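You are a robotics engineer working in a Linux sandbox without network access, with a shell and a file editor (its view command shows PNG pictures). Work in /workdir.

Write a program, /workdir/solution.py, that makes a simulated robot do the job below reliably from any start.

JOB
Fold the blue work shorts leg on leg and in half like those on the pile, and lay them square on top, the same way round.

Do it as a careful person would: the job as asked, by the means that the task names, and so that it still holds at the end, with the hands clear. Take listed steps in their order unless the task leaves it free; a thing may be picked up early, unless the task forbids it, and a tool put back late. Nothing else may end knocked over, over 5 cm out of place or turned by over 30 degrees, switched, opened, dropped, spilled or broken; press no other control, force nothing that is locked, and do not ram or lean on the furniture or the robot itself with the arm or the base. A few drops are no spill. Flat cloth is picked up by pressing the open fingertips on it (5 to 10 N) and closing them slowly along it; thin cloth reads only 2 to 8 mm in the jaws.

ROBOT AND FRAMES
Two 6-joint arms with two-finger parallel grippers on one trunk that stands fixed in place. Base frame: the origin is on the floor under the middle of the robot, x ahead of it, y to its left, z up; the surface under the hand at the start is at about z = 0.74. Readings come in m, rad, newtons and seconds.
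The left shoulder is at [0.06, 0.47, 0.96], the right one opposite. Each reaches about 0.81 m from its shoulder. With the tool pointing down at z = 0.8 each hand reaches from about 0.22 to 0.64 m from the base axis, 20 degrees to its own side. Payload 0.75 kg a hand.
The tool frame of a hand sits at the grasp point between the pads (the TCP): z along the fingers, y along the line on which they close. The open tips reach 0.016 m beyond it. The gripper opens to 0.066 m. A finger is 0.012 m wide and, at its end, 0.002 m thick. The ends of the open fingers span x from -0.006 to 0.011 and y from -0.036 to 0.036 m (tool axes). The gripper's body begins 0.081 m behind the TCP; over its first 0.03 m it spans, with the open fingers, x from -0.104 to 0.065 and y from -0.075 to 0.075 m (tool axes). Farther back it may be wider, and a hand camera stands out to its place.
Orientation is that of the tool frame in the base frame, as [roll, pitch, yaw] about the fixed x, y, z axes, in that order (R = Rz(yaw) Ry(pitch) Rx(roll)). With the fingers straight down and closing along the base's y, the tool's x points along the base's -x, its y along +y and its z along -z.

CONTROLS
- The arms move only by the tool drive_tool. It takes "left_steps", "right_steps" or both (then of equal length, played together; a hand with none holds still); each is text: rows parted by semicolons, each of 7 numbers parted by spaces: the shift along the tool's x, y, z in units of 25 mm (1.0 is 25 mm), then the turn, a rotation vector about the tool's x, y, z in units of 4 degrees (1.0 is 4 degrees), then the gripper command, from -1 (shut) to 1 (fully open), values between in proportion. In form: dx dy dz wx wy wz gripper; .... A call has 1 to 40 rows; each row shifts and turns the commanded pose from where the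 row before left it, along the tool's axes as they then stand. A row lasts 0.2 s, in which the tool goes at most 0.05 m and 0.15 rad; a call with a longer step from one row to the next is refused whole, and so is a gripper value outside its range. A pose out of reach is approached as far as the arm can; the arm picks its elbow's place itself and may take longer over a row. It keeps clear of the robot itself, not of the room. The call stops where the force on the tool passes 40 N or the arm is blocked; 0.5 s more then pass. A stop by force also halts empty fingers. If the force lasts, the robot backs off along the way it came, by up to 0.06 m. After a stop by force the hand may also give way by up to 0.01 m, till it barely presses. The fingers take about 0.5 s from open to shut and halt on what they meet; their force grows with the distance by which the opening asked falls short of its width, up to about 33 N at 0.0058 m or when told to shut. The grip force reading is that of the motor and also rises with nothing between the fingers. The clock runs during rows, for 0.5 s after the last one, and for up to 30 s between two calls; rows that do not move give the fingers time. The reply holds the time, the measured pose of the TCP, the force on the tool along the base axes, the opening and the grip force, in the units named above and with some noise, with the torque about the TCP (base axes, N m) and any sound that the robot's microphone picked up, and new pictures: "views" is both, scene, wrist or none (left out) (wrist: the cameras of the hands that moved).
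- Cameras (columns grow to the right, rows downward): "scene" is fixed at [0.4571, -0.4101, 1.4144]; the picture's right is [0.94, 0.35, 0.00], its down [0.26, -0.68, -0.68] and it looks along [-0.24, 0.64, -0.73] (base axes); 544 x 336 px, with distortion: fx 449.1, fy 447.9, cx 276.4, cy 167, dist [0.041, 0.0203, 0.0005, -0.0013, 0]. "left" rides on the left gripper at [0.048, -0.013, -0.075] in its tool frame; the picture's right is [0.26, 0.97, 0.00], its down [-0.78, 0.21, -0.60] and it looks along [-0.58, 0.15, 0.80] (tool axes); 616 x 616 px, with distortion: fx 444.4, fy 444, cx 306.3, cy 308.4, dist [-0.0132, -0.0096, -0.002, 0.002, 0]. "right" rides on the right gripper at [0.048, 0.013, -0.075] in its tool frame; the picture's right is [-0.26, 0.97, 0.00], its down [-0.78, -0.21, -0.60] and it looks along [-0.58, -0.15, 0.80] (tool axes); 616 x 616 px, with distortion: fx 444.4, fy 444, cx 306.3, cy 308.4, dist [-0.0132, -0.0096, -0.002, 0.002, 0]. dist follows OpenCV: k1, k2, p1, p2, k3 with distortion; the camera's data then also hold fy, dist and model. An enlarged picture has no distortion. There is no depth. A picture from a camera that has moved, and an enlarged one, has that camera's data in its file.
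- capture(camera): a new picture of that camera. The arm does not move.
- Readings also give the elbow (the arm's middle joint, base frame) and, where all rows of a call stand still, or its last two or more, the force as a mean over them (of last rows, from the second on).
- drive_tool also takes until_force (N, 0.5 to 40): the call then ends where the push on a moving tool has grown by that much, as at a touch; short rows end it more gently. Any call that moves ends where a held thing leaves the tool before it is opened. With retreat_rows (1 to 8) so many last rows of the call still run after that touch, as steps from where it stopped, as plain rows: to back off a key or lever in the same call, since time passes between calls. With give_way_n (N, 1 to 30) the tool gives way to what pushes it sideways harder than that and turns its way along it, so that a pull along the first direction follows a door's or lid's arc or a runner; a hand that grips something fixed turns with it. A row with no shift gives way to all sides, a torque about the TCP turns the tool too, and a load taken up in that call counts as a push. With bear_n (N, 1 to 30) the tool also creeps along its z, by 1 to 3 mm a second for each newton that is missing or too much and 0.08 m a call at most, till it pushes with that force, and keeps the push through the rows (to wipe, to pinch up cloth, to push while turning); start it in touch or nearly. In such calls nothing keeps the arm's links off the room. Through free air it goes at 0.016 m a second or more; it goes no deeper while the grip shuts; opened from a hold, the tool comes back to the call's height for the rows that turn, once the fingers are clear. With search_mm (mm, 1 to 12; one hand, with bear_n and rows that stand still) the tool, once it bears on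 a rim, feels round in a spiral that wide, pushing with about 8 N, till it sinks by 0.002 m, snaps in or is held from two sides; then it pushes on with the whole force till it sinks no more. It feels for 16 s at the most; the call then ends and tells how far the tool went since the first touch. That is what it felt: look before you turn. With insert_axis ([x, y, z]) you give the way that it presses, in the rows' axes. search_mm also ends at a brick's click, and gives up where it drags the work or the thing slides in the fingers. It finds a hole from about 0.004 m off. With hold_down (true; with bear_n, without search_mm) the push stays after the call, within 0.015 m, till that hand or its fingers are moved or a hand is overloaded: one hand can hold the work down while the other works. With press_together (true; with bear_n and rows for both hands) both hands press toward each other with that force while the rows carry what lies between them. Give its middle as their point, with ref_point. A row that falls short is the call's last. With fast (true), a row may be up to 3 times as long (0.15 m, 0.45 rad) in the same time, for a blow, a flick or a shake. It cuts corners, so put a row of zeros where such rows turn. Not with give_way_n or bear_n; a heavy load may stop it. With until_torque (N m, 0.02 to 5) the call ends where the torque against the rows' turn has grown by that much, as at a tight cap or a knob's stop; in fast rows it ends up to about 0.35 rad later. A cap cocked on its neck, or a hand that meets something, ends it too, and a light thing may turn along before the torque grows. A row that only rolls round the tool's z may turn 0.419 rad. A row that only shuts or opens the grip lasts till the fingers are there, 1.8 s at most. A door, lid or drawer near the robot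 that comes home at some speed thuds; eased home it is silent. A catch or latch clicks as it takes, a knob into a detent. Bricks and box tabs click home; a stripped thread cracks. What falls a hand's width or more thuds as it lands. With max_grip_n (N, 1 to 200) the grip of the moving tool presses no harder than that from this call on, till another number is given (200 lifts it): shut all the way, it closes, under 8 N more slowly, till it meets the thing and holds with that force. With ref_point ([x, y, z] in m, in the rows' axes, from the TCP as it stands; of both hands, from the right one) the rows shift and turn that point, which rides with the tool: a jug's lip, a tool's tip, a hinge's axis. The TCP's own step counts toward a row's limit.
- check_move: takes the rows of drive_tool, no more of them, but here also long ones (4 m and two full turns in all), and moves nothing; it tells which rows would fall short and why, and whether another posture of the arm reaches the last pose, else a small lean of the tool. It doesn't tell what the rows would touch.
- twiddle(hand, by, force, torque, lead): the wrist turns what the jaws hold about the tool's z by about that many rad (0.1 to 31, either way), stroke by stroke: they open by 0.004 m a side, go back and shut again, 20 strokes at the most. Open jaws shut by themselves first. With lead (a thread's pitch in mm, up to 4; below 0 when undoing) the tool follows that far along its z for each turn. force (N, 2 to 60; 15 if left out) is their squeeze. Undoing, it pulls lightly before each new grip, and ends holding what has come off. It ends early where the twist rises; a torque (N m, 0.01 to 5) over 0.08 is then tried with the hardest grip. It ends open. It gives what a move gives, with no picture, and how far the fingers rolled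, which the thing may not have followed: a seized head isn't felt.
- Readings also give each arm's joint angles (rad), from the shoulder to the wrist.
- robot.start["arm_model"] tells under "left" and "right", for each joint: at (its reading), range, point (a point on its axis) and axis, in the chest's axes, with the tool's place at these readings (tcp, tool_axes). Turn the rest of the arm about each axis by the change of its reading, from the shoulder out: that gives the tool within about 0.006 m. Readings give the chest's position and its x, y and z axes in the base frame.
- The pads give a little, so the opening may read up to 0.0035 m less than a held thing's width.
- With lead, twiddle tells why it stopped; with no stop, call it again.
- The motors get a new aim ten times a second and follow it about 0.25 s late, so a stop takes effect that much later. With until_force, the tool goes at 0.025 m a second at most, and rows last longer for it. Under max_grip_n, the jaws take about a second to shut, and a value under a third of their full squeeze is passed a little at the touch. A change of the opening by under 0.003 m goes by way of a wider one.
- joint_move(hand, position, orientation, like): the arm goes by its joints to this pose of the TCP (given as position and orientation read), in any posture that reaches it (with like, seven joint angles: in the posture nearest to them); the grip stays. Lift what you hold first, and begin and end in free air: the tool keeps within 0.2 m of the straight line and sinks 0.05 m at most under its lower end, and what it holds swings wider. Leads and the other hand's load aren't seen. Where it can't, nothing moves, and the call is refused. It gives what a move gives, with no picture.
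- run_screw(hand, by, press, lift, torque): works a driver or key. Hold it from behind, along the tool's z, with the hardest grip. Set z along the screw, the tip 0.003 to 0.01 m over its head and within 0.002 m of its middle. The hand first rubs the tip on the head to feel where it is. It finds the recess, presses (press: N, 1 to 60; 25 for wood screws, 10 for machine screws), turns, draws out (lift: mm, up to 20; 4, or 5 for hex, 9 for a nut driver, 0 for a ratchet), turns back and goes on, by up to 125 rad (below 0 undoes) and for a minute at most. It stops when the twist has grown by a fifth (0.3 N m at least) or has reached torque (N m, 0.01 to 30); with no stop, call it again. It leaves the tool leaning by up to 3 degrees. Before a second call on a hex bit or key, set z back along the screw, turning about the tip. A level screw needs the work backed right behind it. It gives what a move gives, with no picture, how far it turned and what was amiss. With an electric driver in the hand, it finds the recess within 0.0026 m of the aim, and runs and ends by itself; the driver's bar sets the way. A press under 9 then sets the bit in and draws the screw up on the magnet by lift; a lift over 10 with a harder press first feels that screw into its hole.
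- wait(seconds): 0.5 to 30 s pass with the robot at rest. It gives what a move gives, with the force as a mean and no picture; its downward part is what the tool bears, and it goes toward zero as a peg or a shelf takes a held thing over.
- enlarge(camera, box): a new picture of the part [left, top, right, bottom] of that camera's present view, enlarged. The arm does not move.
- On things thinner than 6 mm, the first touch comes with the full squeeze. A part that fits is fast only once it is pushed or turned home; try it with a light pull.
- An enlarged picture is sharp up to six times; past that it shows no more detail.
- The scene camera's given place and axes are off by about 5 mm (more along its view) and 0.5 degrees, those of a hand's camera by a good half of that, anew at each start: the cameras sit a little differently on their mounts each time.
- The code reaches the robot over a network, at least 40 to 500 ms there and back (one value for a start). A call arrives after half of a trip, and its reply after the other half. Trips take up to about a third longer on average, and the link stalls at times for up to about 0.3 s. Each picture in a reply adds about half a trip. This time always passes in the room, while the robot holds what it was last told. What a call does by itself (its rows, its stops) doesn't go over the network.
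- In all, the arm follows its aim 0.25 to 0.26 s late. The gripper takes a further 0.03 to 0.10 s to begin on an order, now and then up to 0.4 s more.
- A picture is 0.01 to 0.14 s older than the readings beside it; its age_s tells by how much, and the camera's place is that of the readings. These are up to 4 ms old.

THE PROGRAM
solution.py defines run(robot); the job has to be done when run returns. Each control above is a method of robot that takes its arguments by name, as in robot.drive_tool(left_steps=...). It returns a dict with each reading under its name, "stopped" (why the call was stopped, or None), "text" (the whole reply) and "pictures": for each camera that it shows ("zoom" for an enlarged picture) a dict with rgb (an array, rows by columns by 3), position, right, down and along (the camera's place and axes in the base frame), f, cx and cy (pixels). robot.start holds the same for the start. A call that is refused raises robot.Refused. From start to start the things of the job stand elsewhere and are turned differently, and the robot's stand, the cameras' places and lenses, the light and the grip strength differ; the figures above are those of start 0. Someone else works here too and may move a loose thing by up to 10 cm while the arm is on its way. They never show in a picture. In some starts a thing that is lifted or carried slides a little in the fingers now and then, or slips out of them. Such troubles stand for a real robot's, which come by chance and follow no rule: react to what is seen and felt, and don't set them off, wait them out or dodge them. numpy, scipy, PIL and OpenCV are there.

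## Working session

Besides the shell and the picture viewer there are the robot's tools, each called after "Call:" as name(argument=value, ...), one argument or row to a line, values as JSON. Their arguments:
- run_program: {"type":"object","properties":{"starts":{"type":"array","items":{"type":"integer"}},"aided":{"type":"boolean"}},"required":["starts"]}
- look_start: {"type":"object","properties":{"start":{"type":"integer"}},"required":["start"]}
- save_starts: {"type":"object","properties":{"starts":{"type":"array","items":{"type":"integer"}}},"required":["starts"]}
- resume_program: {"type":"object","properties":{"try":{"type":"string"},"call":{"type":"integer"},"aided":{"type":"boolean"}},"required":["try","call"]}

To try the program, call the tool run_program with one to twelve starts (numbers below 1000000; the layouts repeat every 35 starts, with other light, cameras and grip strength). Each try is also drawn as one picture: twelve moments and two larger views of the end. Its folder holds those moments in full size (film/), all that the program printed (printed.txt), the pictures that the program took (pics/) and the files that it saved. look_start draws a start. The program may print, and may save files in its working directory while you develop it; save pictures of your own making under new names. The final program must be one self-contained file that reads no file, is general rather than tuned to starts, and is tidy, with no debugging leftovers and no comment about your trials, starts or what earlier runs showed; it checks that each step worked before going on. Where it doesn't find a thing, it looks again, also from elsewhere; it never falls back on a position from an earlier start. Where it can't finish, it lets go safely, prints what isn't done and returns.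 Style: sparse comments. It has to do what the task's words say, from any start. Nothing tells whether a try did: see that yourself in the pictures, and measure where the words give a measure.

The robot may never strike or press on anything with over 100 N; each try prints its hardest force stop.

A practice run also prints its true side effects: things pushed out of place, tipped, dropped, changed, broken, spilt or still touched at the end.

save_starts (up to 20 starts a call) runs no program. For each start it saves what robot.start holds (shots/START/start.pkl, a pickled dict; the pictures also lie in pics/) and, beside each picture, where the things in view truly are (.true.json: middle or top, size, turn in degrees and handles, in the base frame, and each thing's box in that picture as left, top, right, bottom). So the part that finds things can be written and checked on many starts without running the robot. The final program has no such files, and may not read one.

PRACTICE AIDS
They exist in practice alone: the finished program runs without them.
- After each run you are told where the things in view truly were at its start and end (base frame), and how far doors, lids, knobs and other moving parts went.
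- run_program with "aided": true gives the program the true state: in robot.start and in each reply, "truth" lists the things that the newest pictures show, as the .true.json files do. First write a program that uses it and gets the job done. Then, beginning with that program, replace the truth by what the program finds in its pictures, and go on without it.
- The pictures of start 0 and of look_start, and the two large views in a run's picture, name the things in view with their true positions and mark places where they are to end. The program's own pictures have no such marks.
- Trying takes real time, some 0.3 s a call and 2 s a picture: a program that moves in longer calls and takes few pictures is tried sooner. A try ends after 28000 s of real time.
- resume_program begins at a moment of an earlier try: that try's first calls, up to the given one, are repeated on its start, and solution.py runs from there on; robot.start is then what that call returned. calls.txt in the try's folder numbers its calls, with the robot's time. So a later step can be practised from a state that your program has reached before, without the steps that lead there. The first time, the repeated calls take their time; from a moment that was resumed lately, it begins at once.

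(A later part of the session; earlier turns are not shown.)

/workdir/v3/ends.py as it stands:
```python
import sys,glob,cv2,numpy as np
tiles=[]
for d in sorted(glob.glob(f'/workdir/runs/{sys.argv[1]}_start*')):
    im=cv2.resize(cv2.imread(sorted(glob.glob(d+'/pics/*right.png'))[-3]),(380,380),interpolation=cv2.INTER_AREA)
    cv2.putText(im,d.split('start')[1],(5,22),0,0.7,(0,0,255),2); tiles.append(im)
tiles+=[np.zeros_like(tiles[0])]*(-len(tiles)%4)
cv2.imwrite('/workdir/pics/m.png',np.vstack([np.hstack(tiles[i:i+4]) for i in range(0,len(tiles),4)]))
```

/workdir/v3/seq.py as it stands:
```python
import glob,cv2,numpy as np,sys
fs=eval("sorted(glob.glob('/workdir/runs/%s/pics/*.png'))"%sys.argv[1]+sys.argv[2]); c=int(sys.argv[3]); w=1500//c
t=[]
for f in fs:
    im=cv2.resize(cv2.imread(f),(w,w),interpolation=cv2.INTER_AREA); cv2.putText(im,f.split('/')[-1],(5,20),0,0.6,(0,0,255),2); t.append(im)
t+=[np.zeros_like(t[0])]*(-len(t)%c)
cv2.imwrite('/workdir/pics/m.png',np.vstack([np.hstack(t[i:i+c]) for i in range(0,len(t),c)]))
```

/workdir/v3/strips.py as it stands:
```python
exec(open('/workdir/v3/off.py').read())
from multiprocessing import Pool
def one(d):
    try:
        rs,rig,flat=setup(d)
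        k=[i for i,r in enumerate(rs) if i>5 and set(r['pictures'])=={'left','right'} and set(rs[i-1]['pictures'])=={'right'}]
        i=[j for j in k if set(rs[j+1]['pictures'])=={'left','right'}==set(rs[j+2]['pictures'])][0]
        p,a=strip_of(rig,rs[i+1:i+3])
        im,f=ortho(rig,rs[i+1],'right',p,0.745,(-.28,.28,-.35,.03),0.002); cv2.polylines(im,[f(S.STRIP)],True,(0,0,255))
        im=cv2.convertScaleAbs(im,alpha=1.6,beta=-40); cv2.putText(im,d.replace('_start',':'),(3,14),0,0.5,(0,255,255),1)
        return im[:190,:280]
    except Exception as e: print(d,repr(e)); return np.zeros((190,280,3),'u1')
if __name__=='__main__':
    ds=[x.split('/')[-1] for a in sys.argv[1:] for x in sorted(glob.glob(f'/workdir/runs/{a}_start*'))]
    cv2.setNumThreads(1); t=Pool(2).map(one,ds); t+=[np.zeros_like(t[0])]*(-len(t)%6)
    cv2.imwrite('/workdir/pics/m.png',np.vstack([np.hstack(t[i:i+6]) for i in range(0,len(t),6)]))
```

View /workdir/runs/037_start2119/film.png

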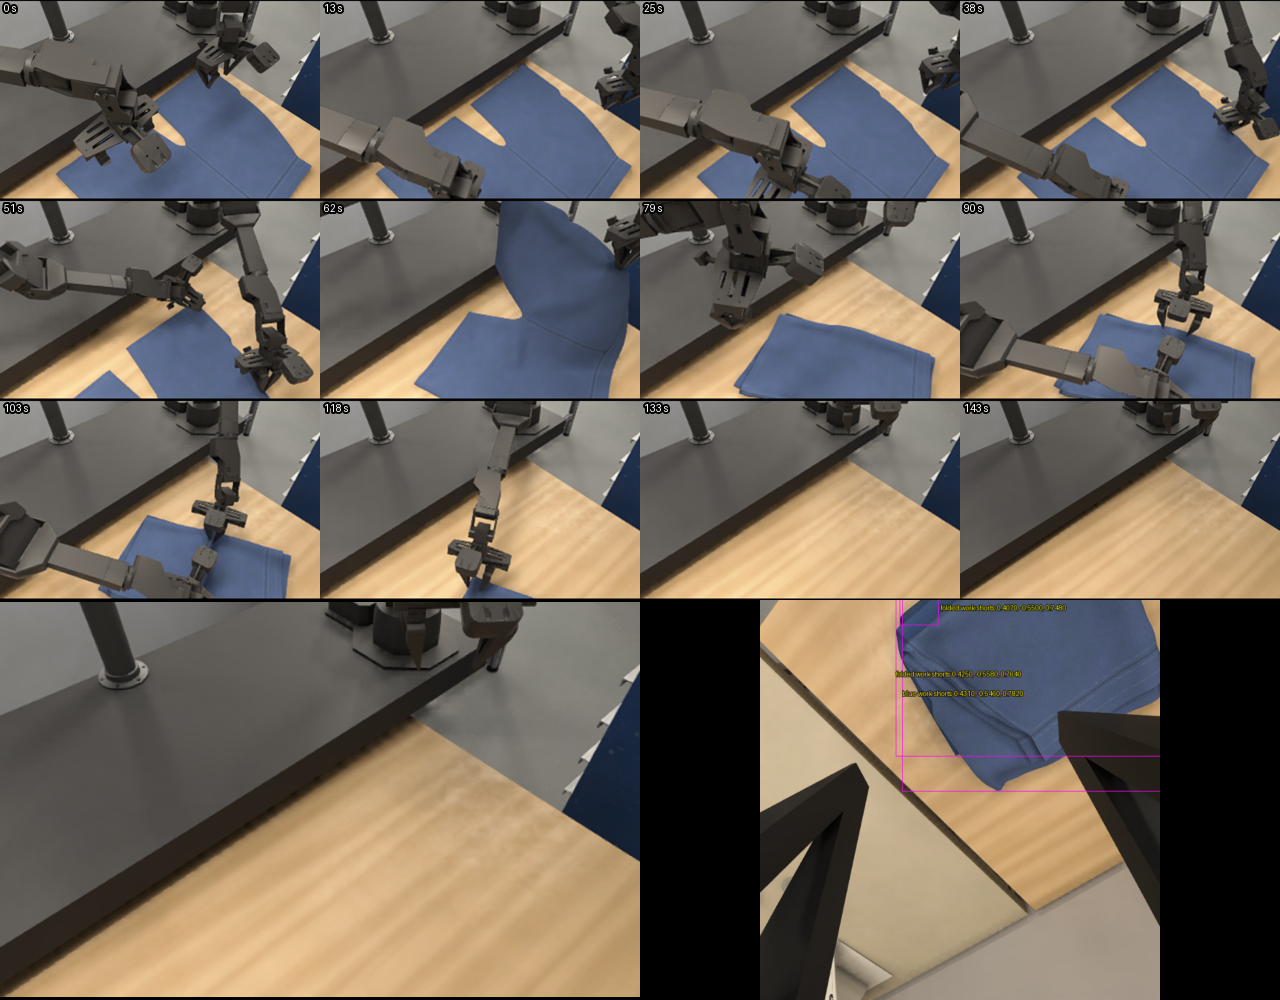

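View /workdir/pics/strips037.png

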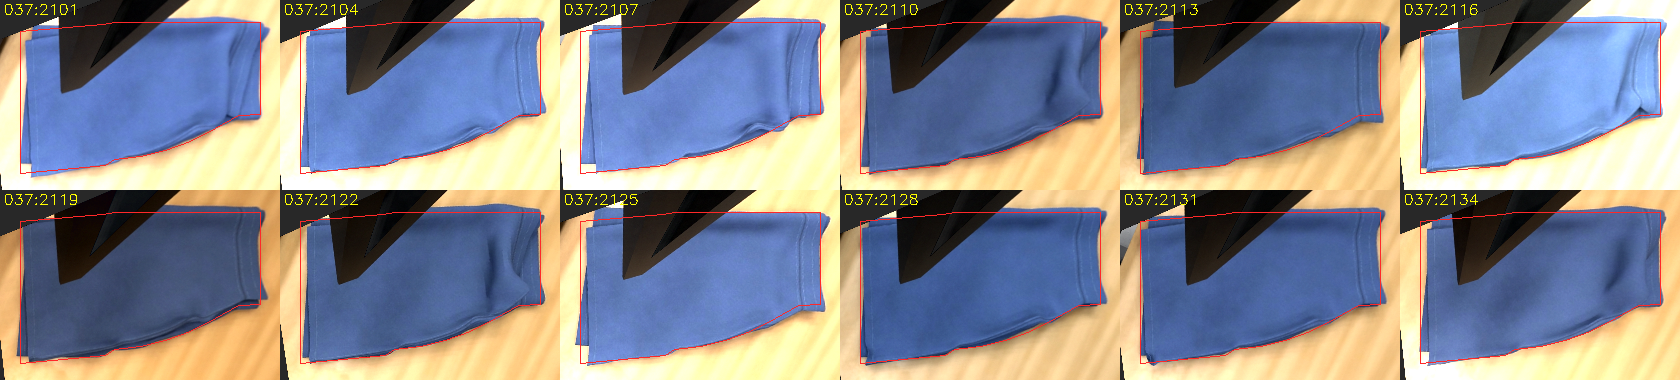

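Call:
run_program(
  starts=[2102,2105,2108,2111,2114,2117,2120,2123,2126,2129,2132,2162],
)

```text
start 2102: the program ran to its end; ended at 127 s after 48 calls; force stops 0; side effects: none; picture: runs/038_start2102/film.png
truly, at the start (base frame, m): blue work shorts middle [0.418, -0.01, 0.743]; folded work shorts middle [0.44, -0.582, 0.764], turned -106.0 degrees; folded work shorts middle [0.43, -0.568, 0.748], turned -108.0 degrees
truly, at the end (base frame, m): blue work shorts middle [0.437, -0.577, 0.782]; folded work shorts middle [0.44, -0.582, 0.764], turned -106.0 degrees; folded work shorts middle [0.43, -0.568, 0.748], turned -108.0 degrees
Done: the folded shorts lie on the pile, 1.0 cm off and turned by 3 degrees.

start 2105: the program ran to its end; ended at 114 s after 48 calls; force stops 0; side effects: none; picture: runs/038_start2105/film.png
truly, at the start (base frame, m): blue work shorts middle [0.468, 0.09, 0.743]
truly, at the end (base frame, m): blue work shorts middle [0.37, -0.446, 0.783]; folded work shorts middle [0.387, -0.467, 0.764], turned -93.0 degrees; folded work shorts middle [0.367, -0.464, 0.748], turned -94.0 degrees
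Done: the folded shorts lie on the pile, 1.9 cm off and turned by 6 degrees.

start 2108: the program ran to its end; ended at 135 s after 50 calls; force stops 0; side effects: none; picture: runs/038_start2108/film.png
truly, at the start (base frame, m): blue work shorts middle [0.418, -0.06, 0.743]; folded work shorts middle [0.398, -0.564, 0.764], turned -84.0 degrees; folded work shorts middle [0.38, -0.564, 0.748], turned -87.0 degrees
truly, at the end (base frame, m): blue work shorts middle [0.395, -0.553, 0.783]; folded work shorts middle [0.398, -0.564, 0.764], turned -84.0 degrees; folded work shorts middle [0.38, -0.564, 0.748], turned -87.0 degrees
Done: the folded shorts lie on the pile, 1.1 cm off and turned by 1 degrees.

start 2111: the program ran to its end; ended at 129 s after 50 calls; force stops 0; side effects: none; picture: runs/038_start2111/film.png
truly, at the start (base frame, m): blue work shorts middle [0.418, -0.06, 0.743]; folded work shorts middle [0.35, -0.556, 0.764], turned -87.0 degrees; folded work shorts middle [0.33, -0.558, 0.748], turned -90.0 degrees
truly, at the end (base frame, m): blue work shorts middle [0.341, -0.545, 0.783]; folded work shorts middle [0.35, -0.556, 0.764], turned -87.0 degrees; folded work shorts middle [0.33, -0.558, 0.748], turned -90.0 degrees
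Done: the folded shorts lie on the pile, 1.5 cm off and turned by 1 degrees.

start 2114: the program ran to its end; ended at 123 s after 50 calls; force stops 0; side effects: none; picture: runs/038_start2114/film.png
truly, at the start (base frame, m): blue work shorts middle [0.468, -0.06, 0.743]; folded work shorts middle [0.465, -0.62, 0.764], turned -101.0 degrees; folded work shorts middle [0.451, -0.608, 0.748], turned -104.0 degrees
truly, at the end (base frame, m): blue work shorts middle [0.462, -0.609, 0.782]; folded work shorts middle [0.465, -0.62, 0.764], turned -101.0 degrees; folded work shorts middle [0.451, -0.608, 0.748], turned -104.0 degrees
Done: the folded shorts lie on the pile, 1.1 cm off and turned by 0 degrees.

start 2117: the program ran to its end; ended at 122 s after 50 calls; force stops 0; side effects: none; picture: runs/038_start2117/film.png
truly, at the start (base frame, m): blue work shorts middle [0.418, -0.01, 0.743]
truly, at the end (base frame, m): blue work shorts middle [0.413, -0.523, 0.783]; folded work shorts middle [0.427, -0.542, 0.764], turned -97.0 degrees; folded work shorts middle [0.409, -0.533, 0.748], turned -100.0 degrees
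Done: the folded shorts lie on the pile, 1.2 cm off and turned by 5 degrees.

start 2120: the program ran to its end; ended at 135 s after 51 calls; force stops 0; side effects: none; picture: runs/038_start2120/film.png
truly, at the start (base frame, m): blue work shorts middle [0.418, 0.09, 0.743]; folded work shorts middle [0.353, -0.455, 0.764], turned -92.0 degrees; folded work shorts middle [0.333, -0.454, 0.748], turned -95.0 degrees
truly, at the end (base frame, m): blue work shorts middle [0.339, -0.443, 0.783]; folded work shorts middle [0.353, -0.455, 0.764], turned -92.0 degrees; folded work shorts middle [0.333, -0.454, 0.748], turned -95.0 degrees
Done: the folded shorts lie on the pile, 0.3 cm off and turned by 2 degrees.

start 2123: the program ran to its end; ended at 124 s after 48 calls; force stops 0; side effects: none; picture: runs/038_start2123/film.png
truly, at the start (base frame, m): blue work shorts middle [0.418, -0.01, 0.743]
truly, at the end (base frame, m): blue work shorts middle [0.372, -0.573, 0.783]; folded work shorts middle [0.379, -0.58, 0.764], turned -98.0 degrees; folded work shorts middle [0.362, -0.571, 0.748], turned -101.0 degrees
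Done: the folded shorts lie on the pile, 1.2 cm off and turned by 1 degrees.

start 2126: the program ran to its end; ended at 137 s after 52 calls; force stops 0; side effects: none; picture: runs/038_start2126/film.png
truly, at the start (base frame, m): blue work shorts middle [0.418, -0.11, 0.743]
truly, at the end (base frame, m): blue work shorts middle [0.383, -0.662, 0.782]; folded work shorts middle [0.384, -0.674, 0.764], turned -112.0 degrees; folded work shorts middle [0.379, -0.656, 0.748], turned -114.0 degrees
Done: the folded shorts lie on the pile, 1.5 cm off and turned by 2 degrees.

start 2129: the program ran to its end; ended at 140 s after 48 calls; force stops 0; side effects: none; picture: runs/038_start2129/film.png
truly, at the start (base frame, m): blue work shorts middle [0.418, -0.01, 0.743]
truly, at the end (base frame, m): blue work shorts middle [0.432, -0.567, 0.783]; folded work shorts middle [0.44, -0.573, 0.764], turned -96.0 degrees; folded work shorts middle [0.422, -0.565, 0.748], turned -99.0 degrees
Done: the folded shorts lie on the pile, 0.9 cm off and turned by 0 degrees.

start 2132: the program ran to its end; ended at 122 s after 48 calls; force stops 0; side effects: none; picture: runs/038_start2132/film.png
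truly, at the start (base frame, m): blue work shorts middle [0.418, -0.01, 0.743]
truly, at the end (base frame, m): blue work shorts middle [0.419, -0.527, 0.783]; folded work shorts middle [0.433, -0.54, 0.764], turned -99.0 degrees; folded work shorts middle [0.417, -0.53, 0.748], turned -101.0 degrees
Done: the folded shorts lie on the pile, 0.1 cm off and turned by 3 degrees.

start 2162: the program ran to its end; ended at 118 s after 48 calls; force stops 0; side effects: none; picture: runs/038_start2162/film.png
truly, at the start (base frame, m): blue work shorts middle [0.468, -0.11, 0.743]; folded work shorts middle [0.405, -0.664, 0.764], turned -88.0 degrees
truly, at the end (base frame, m): blue work shorts middle [0.399, -0.652, 0.783]; folded work shorts middle [0.405, -0.664, 0.764], turned -88.0 degrees; folded work shorts middle [0.386, -0.666, 0.748], turned -91.0 degrees
Done: the folded shorts lie on the pile, 1.3 cm off and turned by 2 degrees.
```

```bash
cd /workdir && python3 v3/ends.py 038 && cp pics/m.png pics/ends038.png; timeout 550 python3 v3/strips.py 038 && cp pics/m.png pics/strips038.png; for d in runs/036* runs/037* runs/038*; do echo $d $(wc -l < $d/calls.txt) $(ls $d/pics/*.png 2>/dev/null | wc -l) $(cmp $d/solution.py solution.py && echo same); done
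```

```text
runs/036_start2100 52 0 same
runs/036_start2103 48 0 same
runs/036_start2106 50 0 same
runs/036_start2109 51 0 same
runs/036_start2112 48 0 same
runs/036_start2115 48 0 same
runs/036_start2118 48 0 same
runs/036_start2121 48 0 same
runs/036_start2124 52 0 same
runs/036_start2127 48 0 same
runs/036_start2130 48 0 same
runs/036_start2133 50 0 same
runs/037_start2101 52 28 same
runs/037_start2104 52 28 same
runs/037_start2107 55 29 same
runs/037_start2110 48 28 same
runs/037_start2113 48 28 same
runs/037_start2116 52 28 same
runs/037_start2119 61 34 same
runs/037_start2122 48 28 same
runs/037_start2125 48 28 same
runs/037_start2128 48 28 same
runs/037_start2131 50 28 same
runs/037_start2134 50 28 same
runs/038_start2102 48 28 same
runs/038_start2105 48 28 same
runs/038_start2108 50 28 same
runs/038_start2111 50 28 same
runs/038_start2114 50 28 same
runs/038_start2117 50 28 same
runs/038_start2120 51 29 same
runs/038_start2123 48 28 same
runs/038_start2126 52 28 same
runs/038_start2129 48 28 same
runs/038_start2132 48 28 same
runs/038_start2162 48 28 same
```

View /workdir/pics/ends038.png

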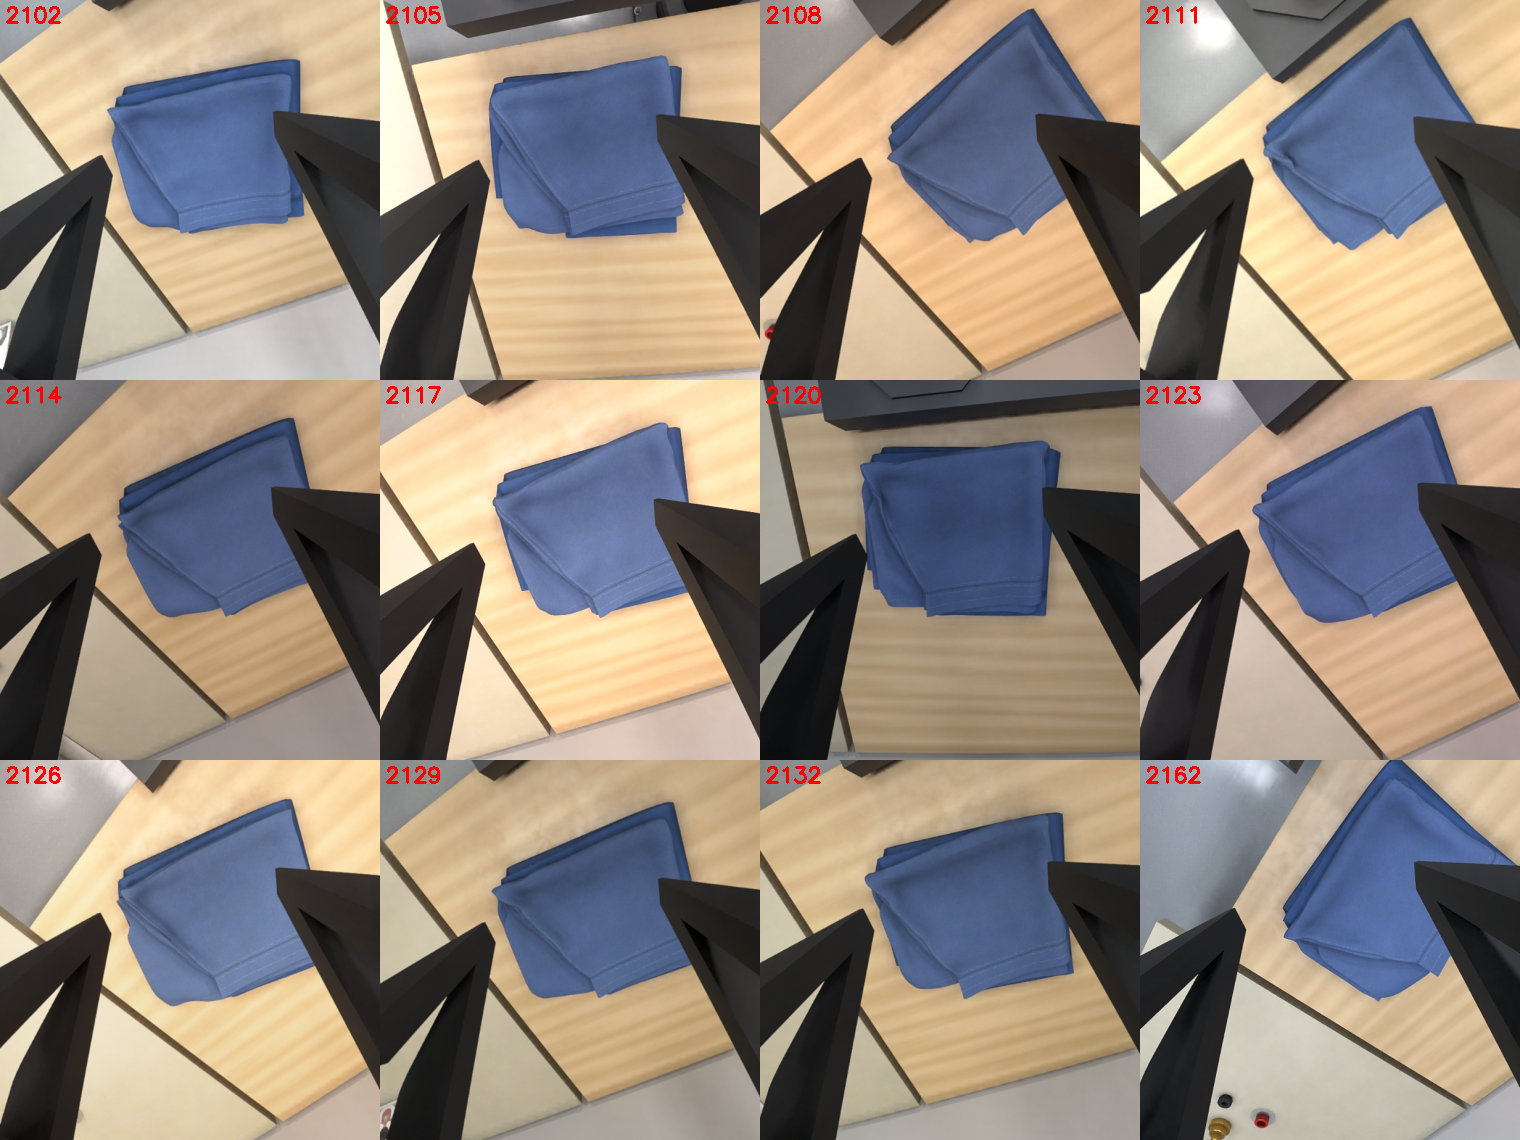

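View /workdir/pics/strips038.png

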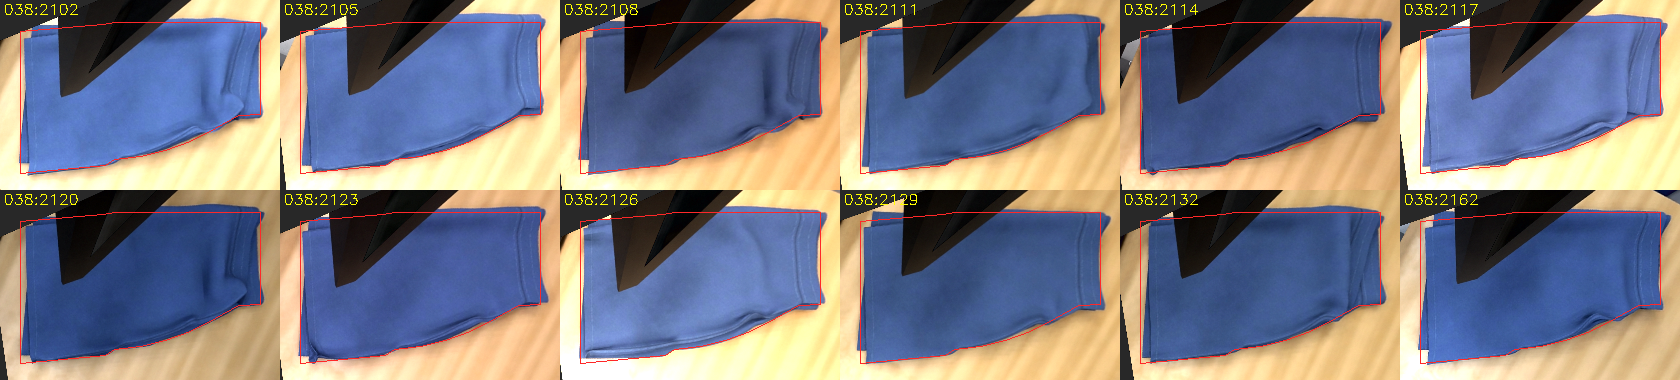

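View /workdir/runs/038_start2105/film.png

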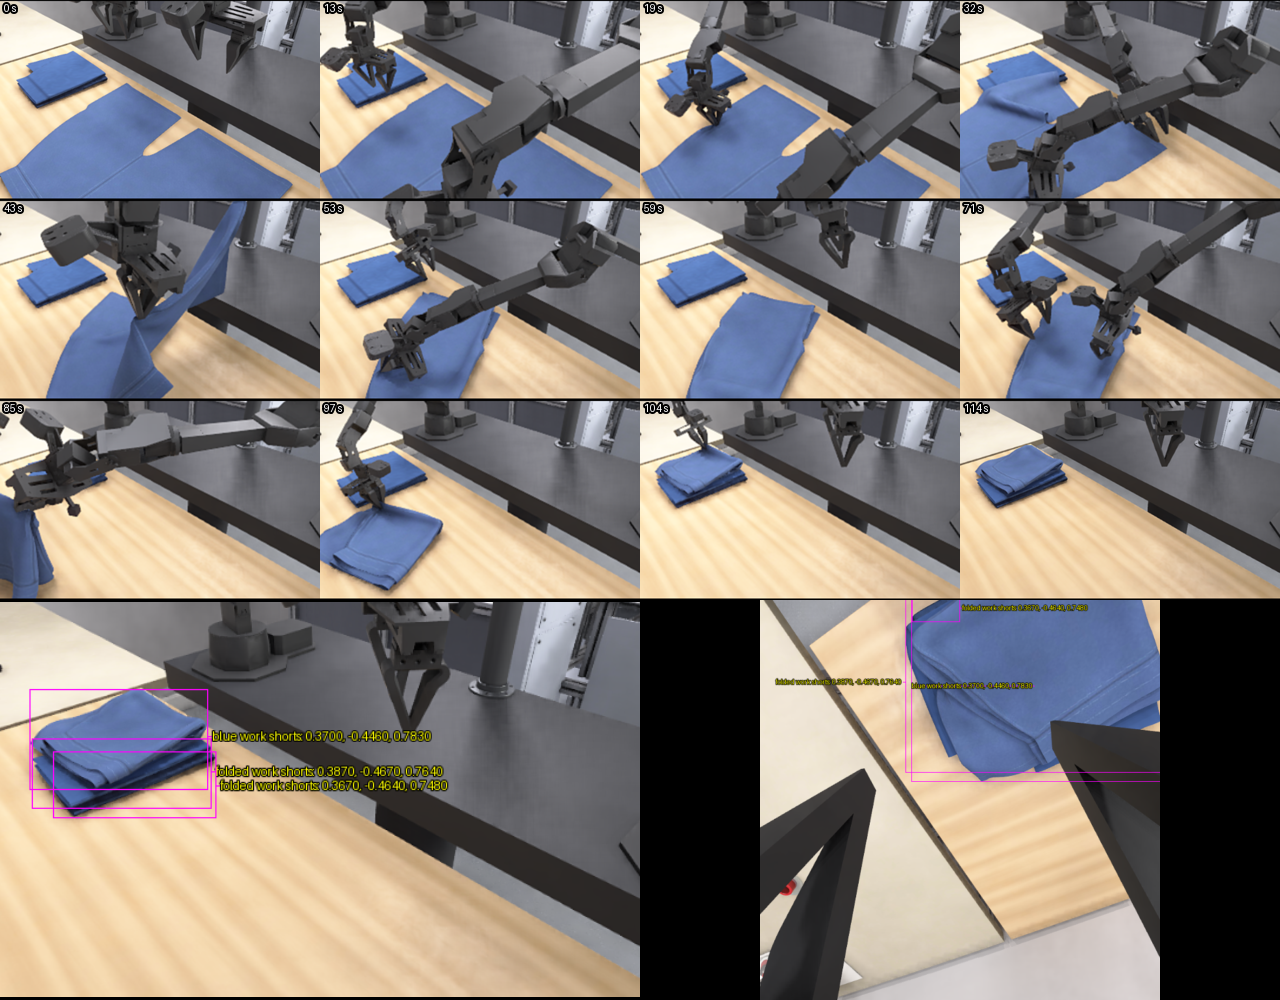

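```bash
cd /workdir && for s in 037_start2110 037_start2107 038_start2120; do echo $s; ls runs/$s/pics/*.png | xargs -n1 basename | tr '\n' ' '; echo; done; python3 v3/seq.py 037_start2107 '[11:17]' 3; python3 -c "import ast;ast.parse(open('solution.py').read())" && cmp solution.py sol_036.py && echo unchanged
```

```text
037_start2110
000_left.png 000_right.png 000_scene.png 001_left.png 001_right.png 002_left.png 002_right.png 003_left.png 003_right.png 005_left.png 005_right.png 006_left.png 006_right.png 017_right.png 027_left.png 027_right.png 036_left.png 036_right.png 037_left.png 037_right.png 039_right.png 040_left.png 040_right.png 054_left.png 055_left.png 063_right.png 065_right.png 066_right.png 
037_start2107
000_left.png 000_right.png 000_scene.png 001_left.png 001_right.png 002_left.png 002_right.png 003_left.png 003_right.png 005_left.png 005_right.png 006_left.png 006_right.png 017_right.png 026_right.png 036_left.png 036_right.png 044_left.png 044_right.png 046_left.png 046_right.png 047_right.png 049_left.png 049_right.png 063_left.png 064_left.png 072_right.png 073_right.png 074_right.png 
038_start2120
000_left.png 000_right.png 000_scene.png 001_left.png 001_right.png 002_left.png 002_right.png 003_left.png 003_right.png 005_left.png 005_right.png 006_left.png 006_right.png 017_right.png 027_left.png 027_right.png 035_left.png 035_right.png 037_left.png 037_right.png 038_right.png 040_right.png 041_left.png 041_right.png 058_left.png 059_left.png 068_right.png 069_right.png 070_right.png 
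unchanged
```

View /workdir/pics/m.png

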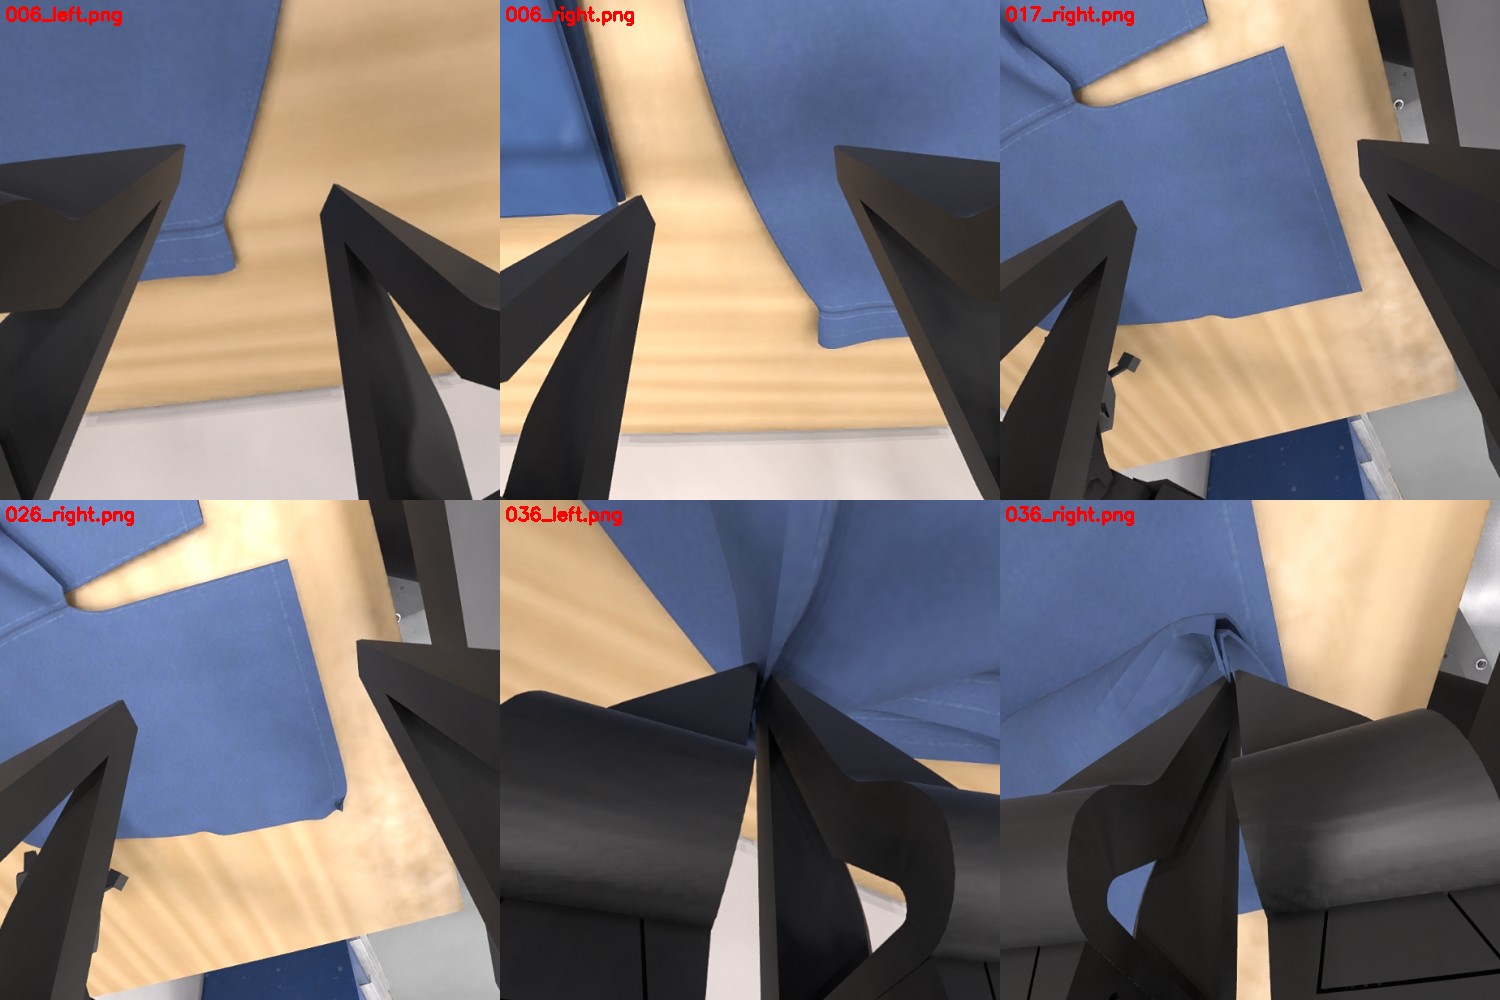

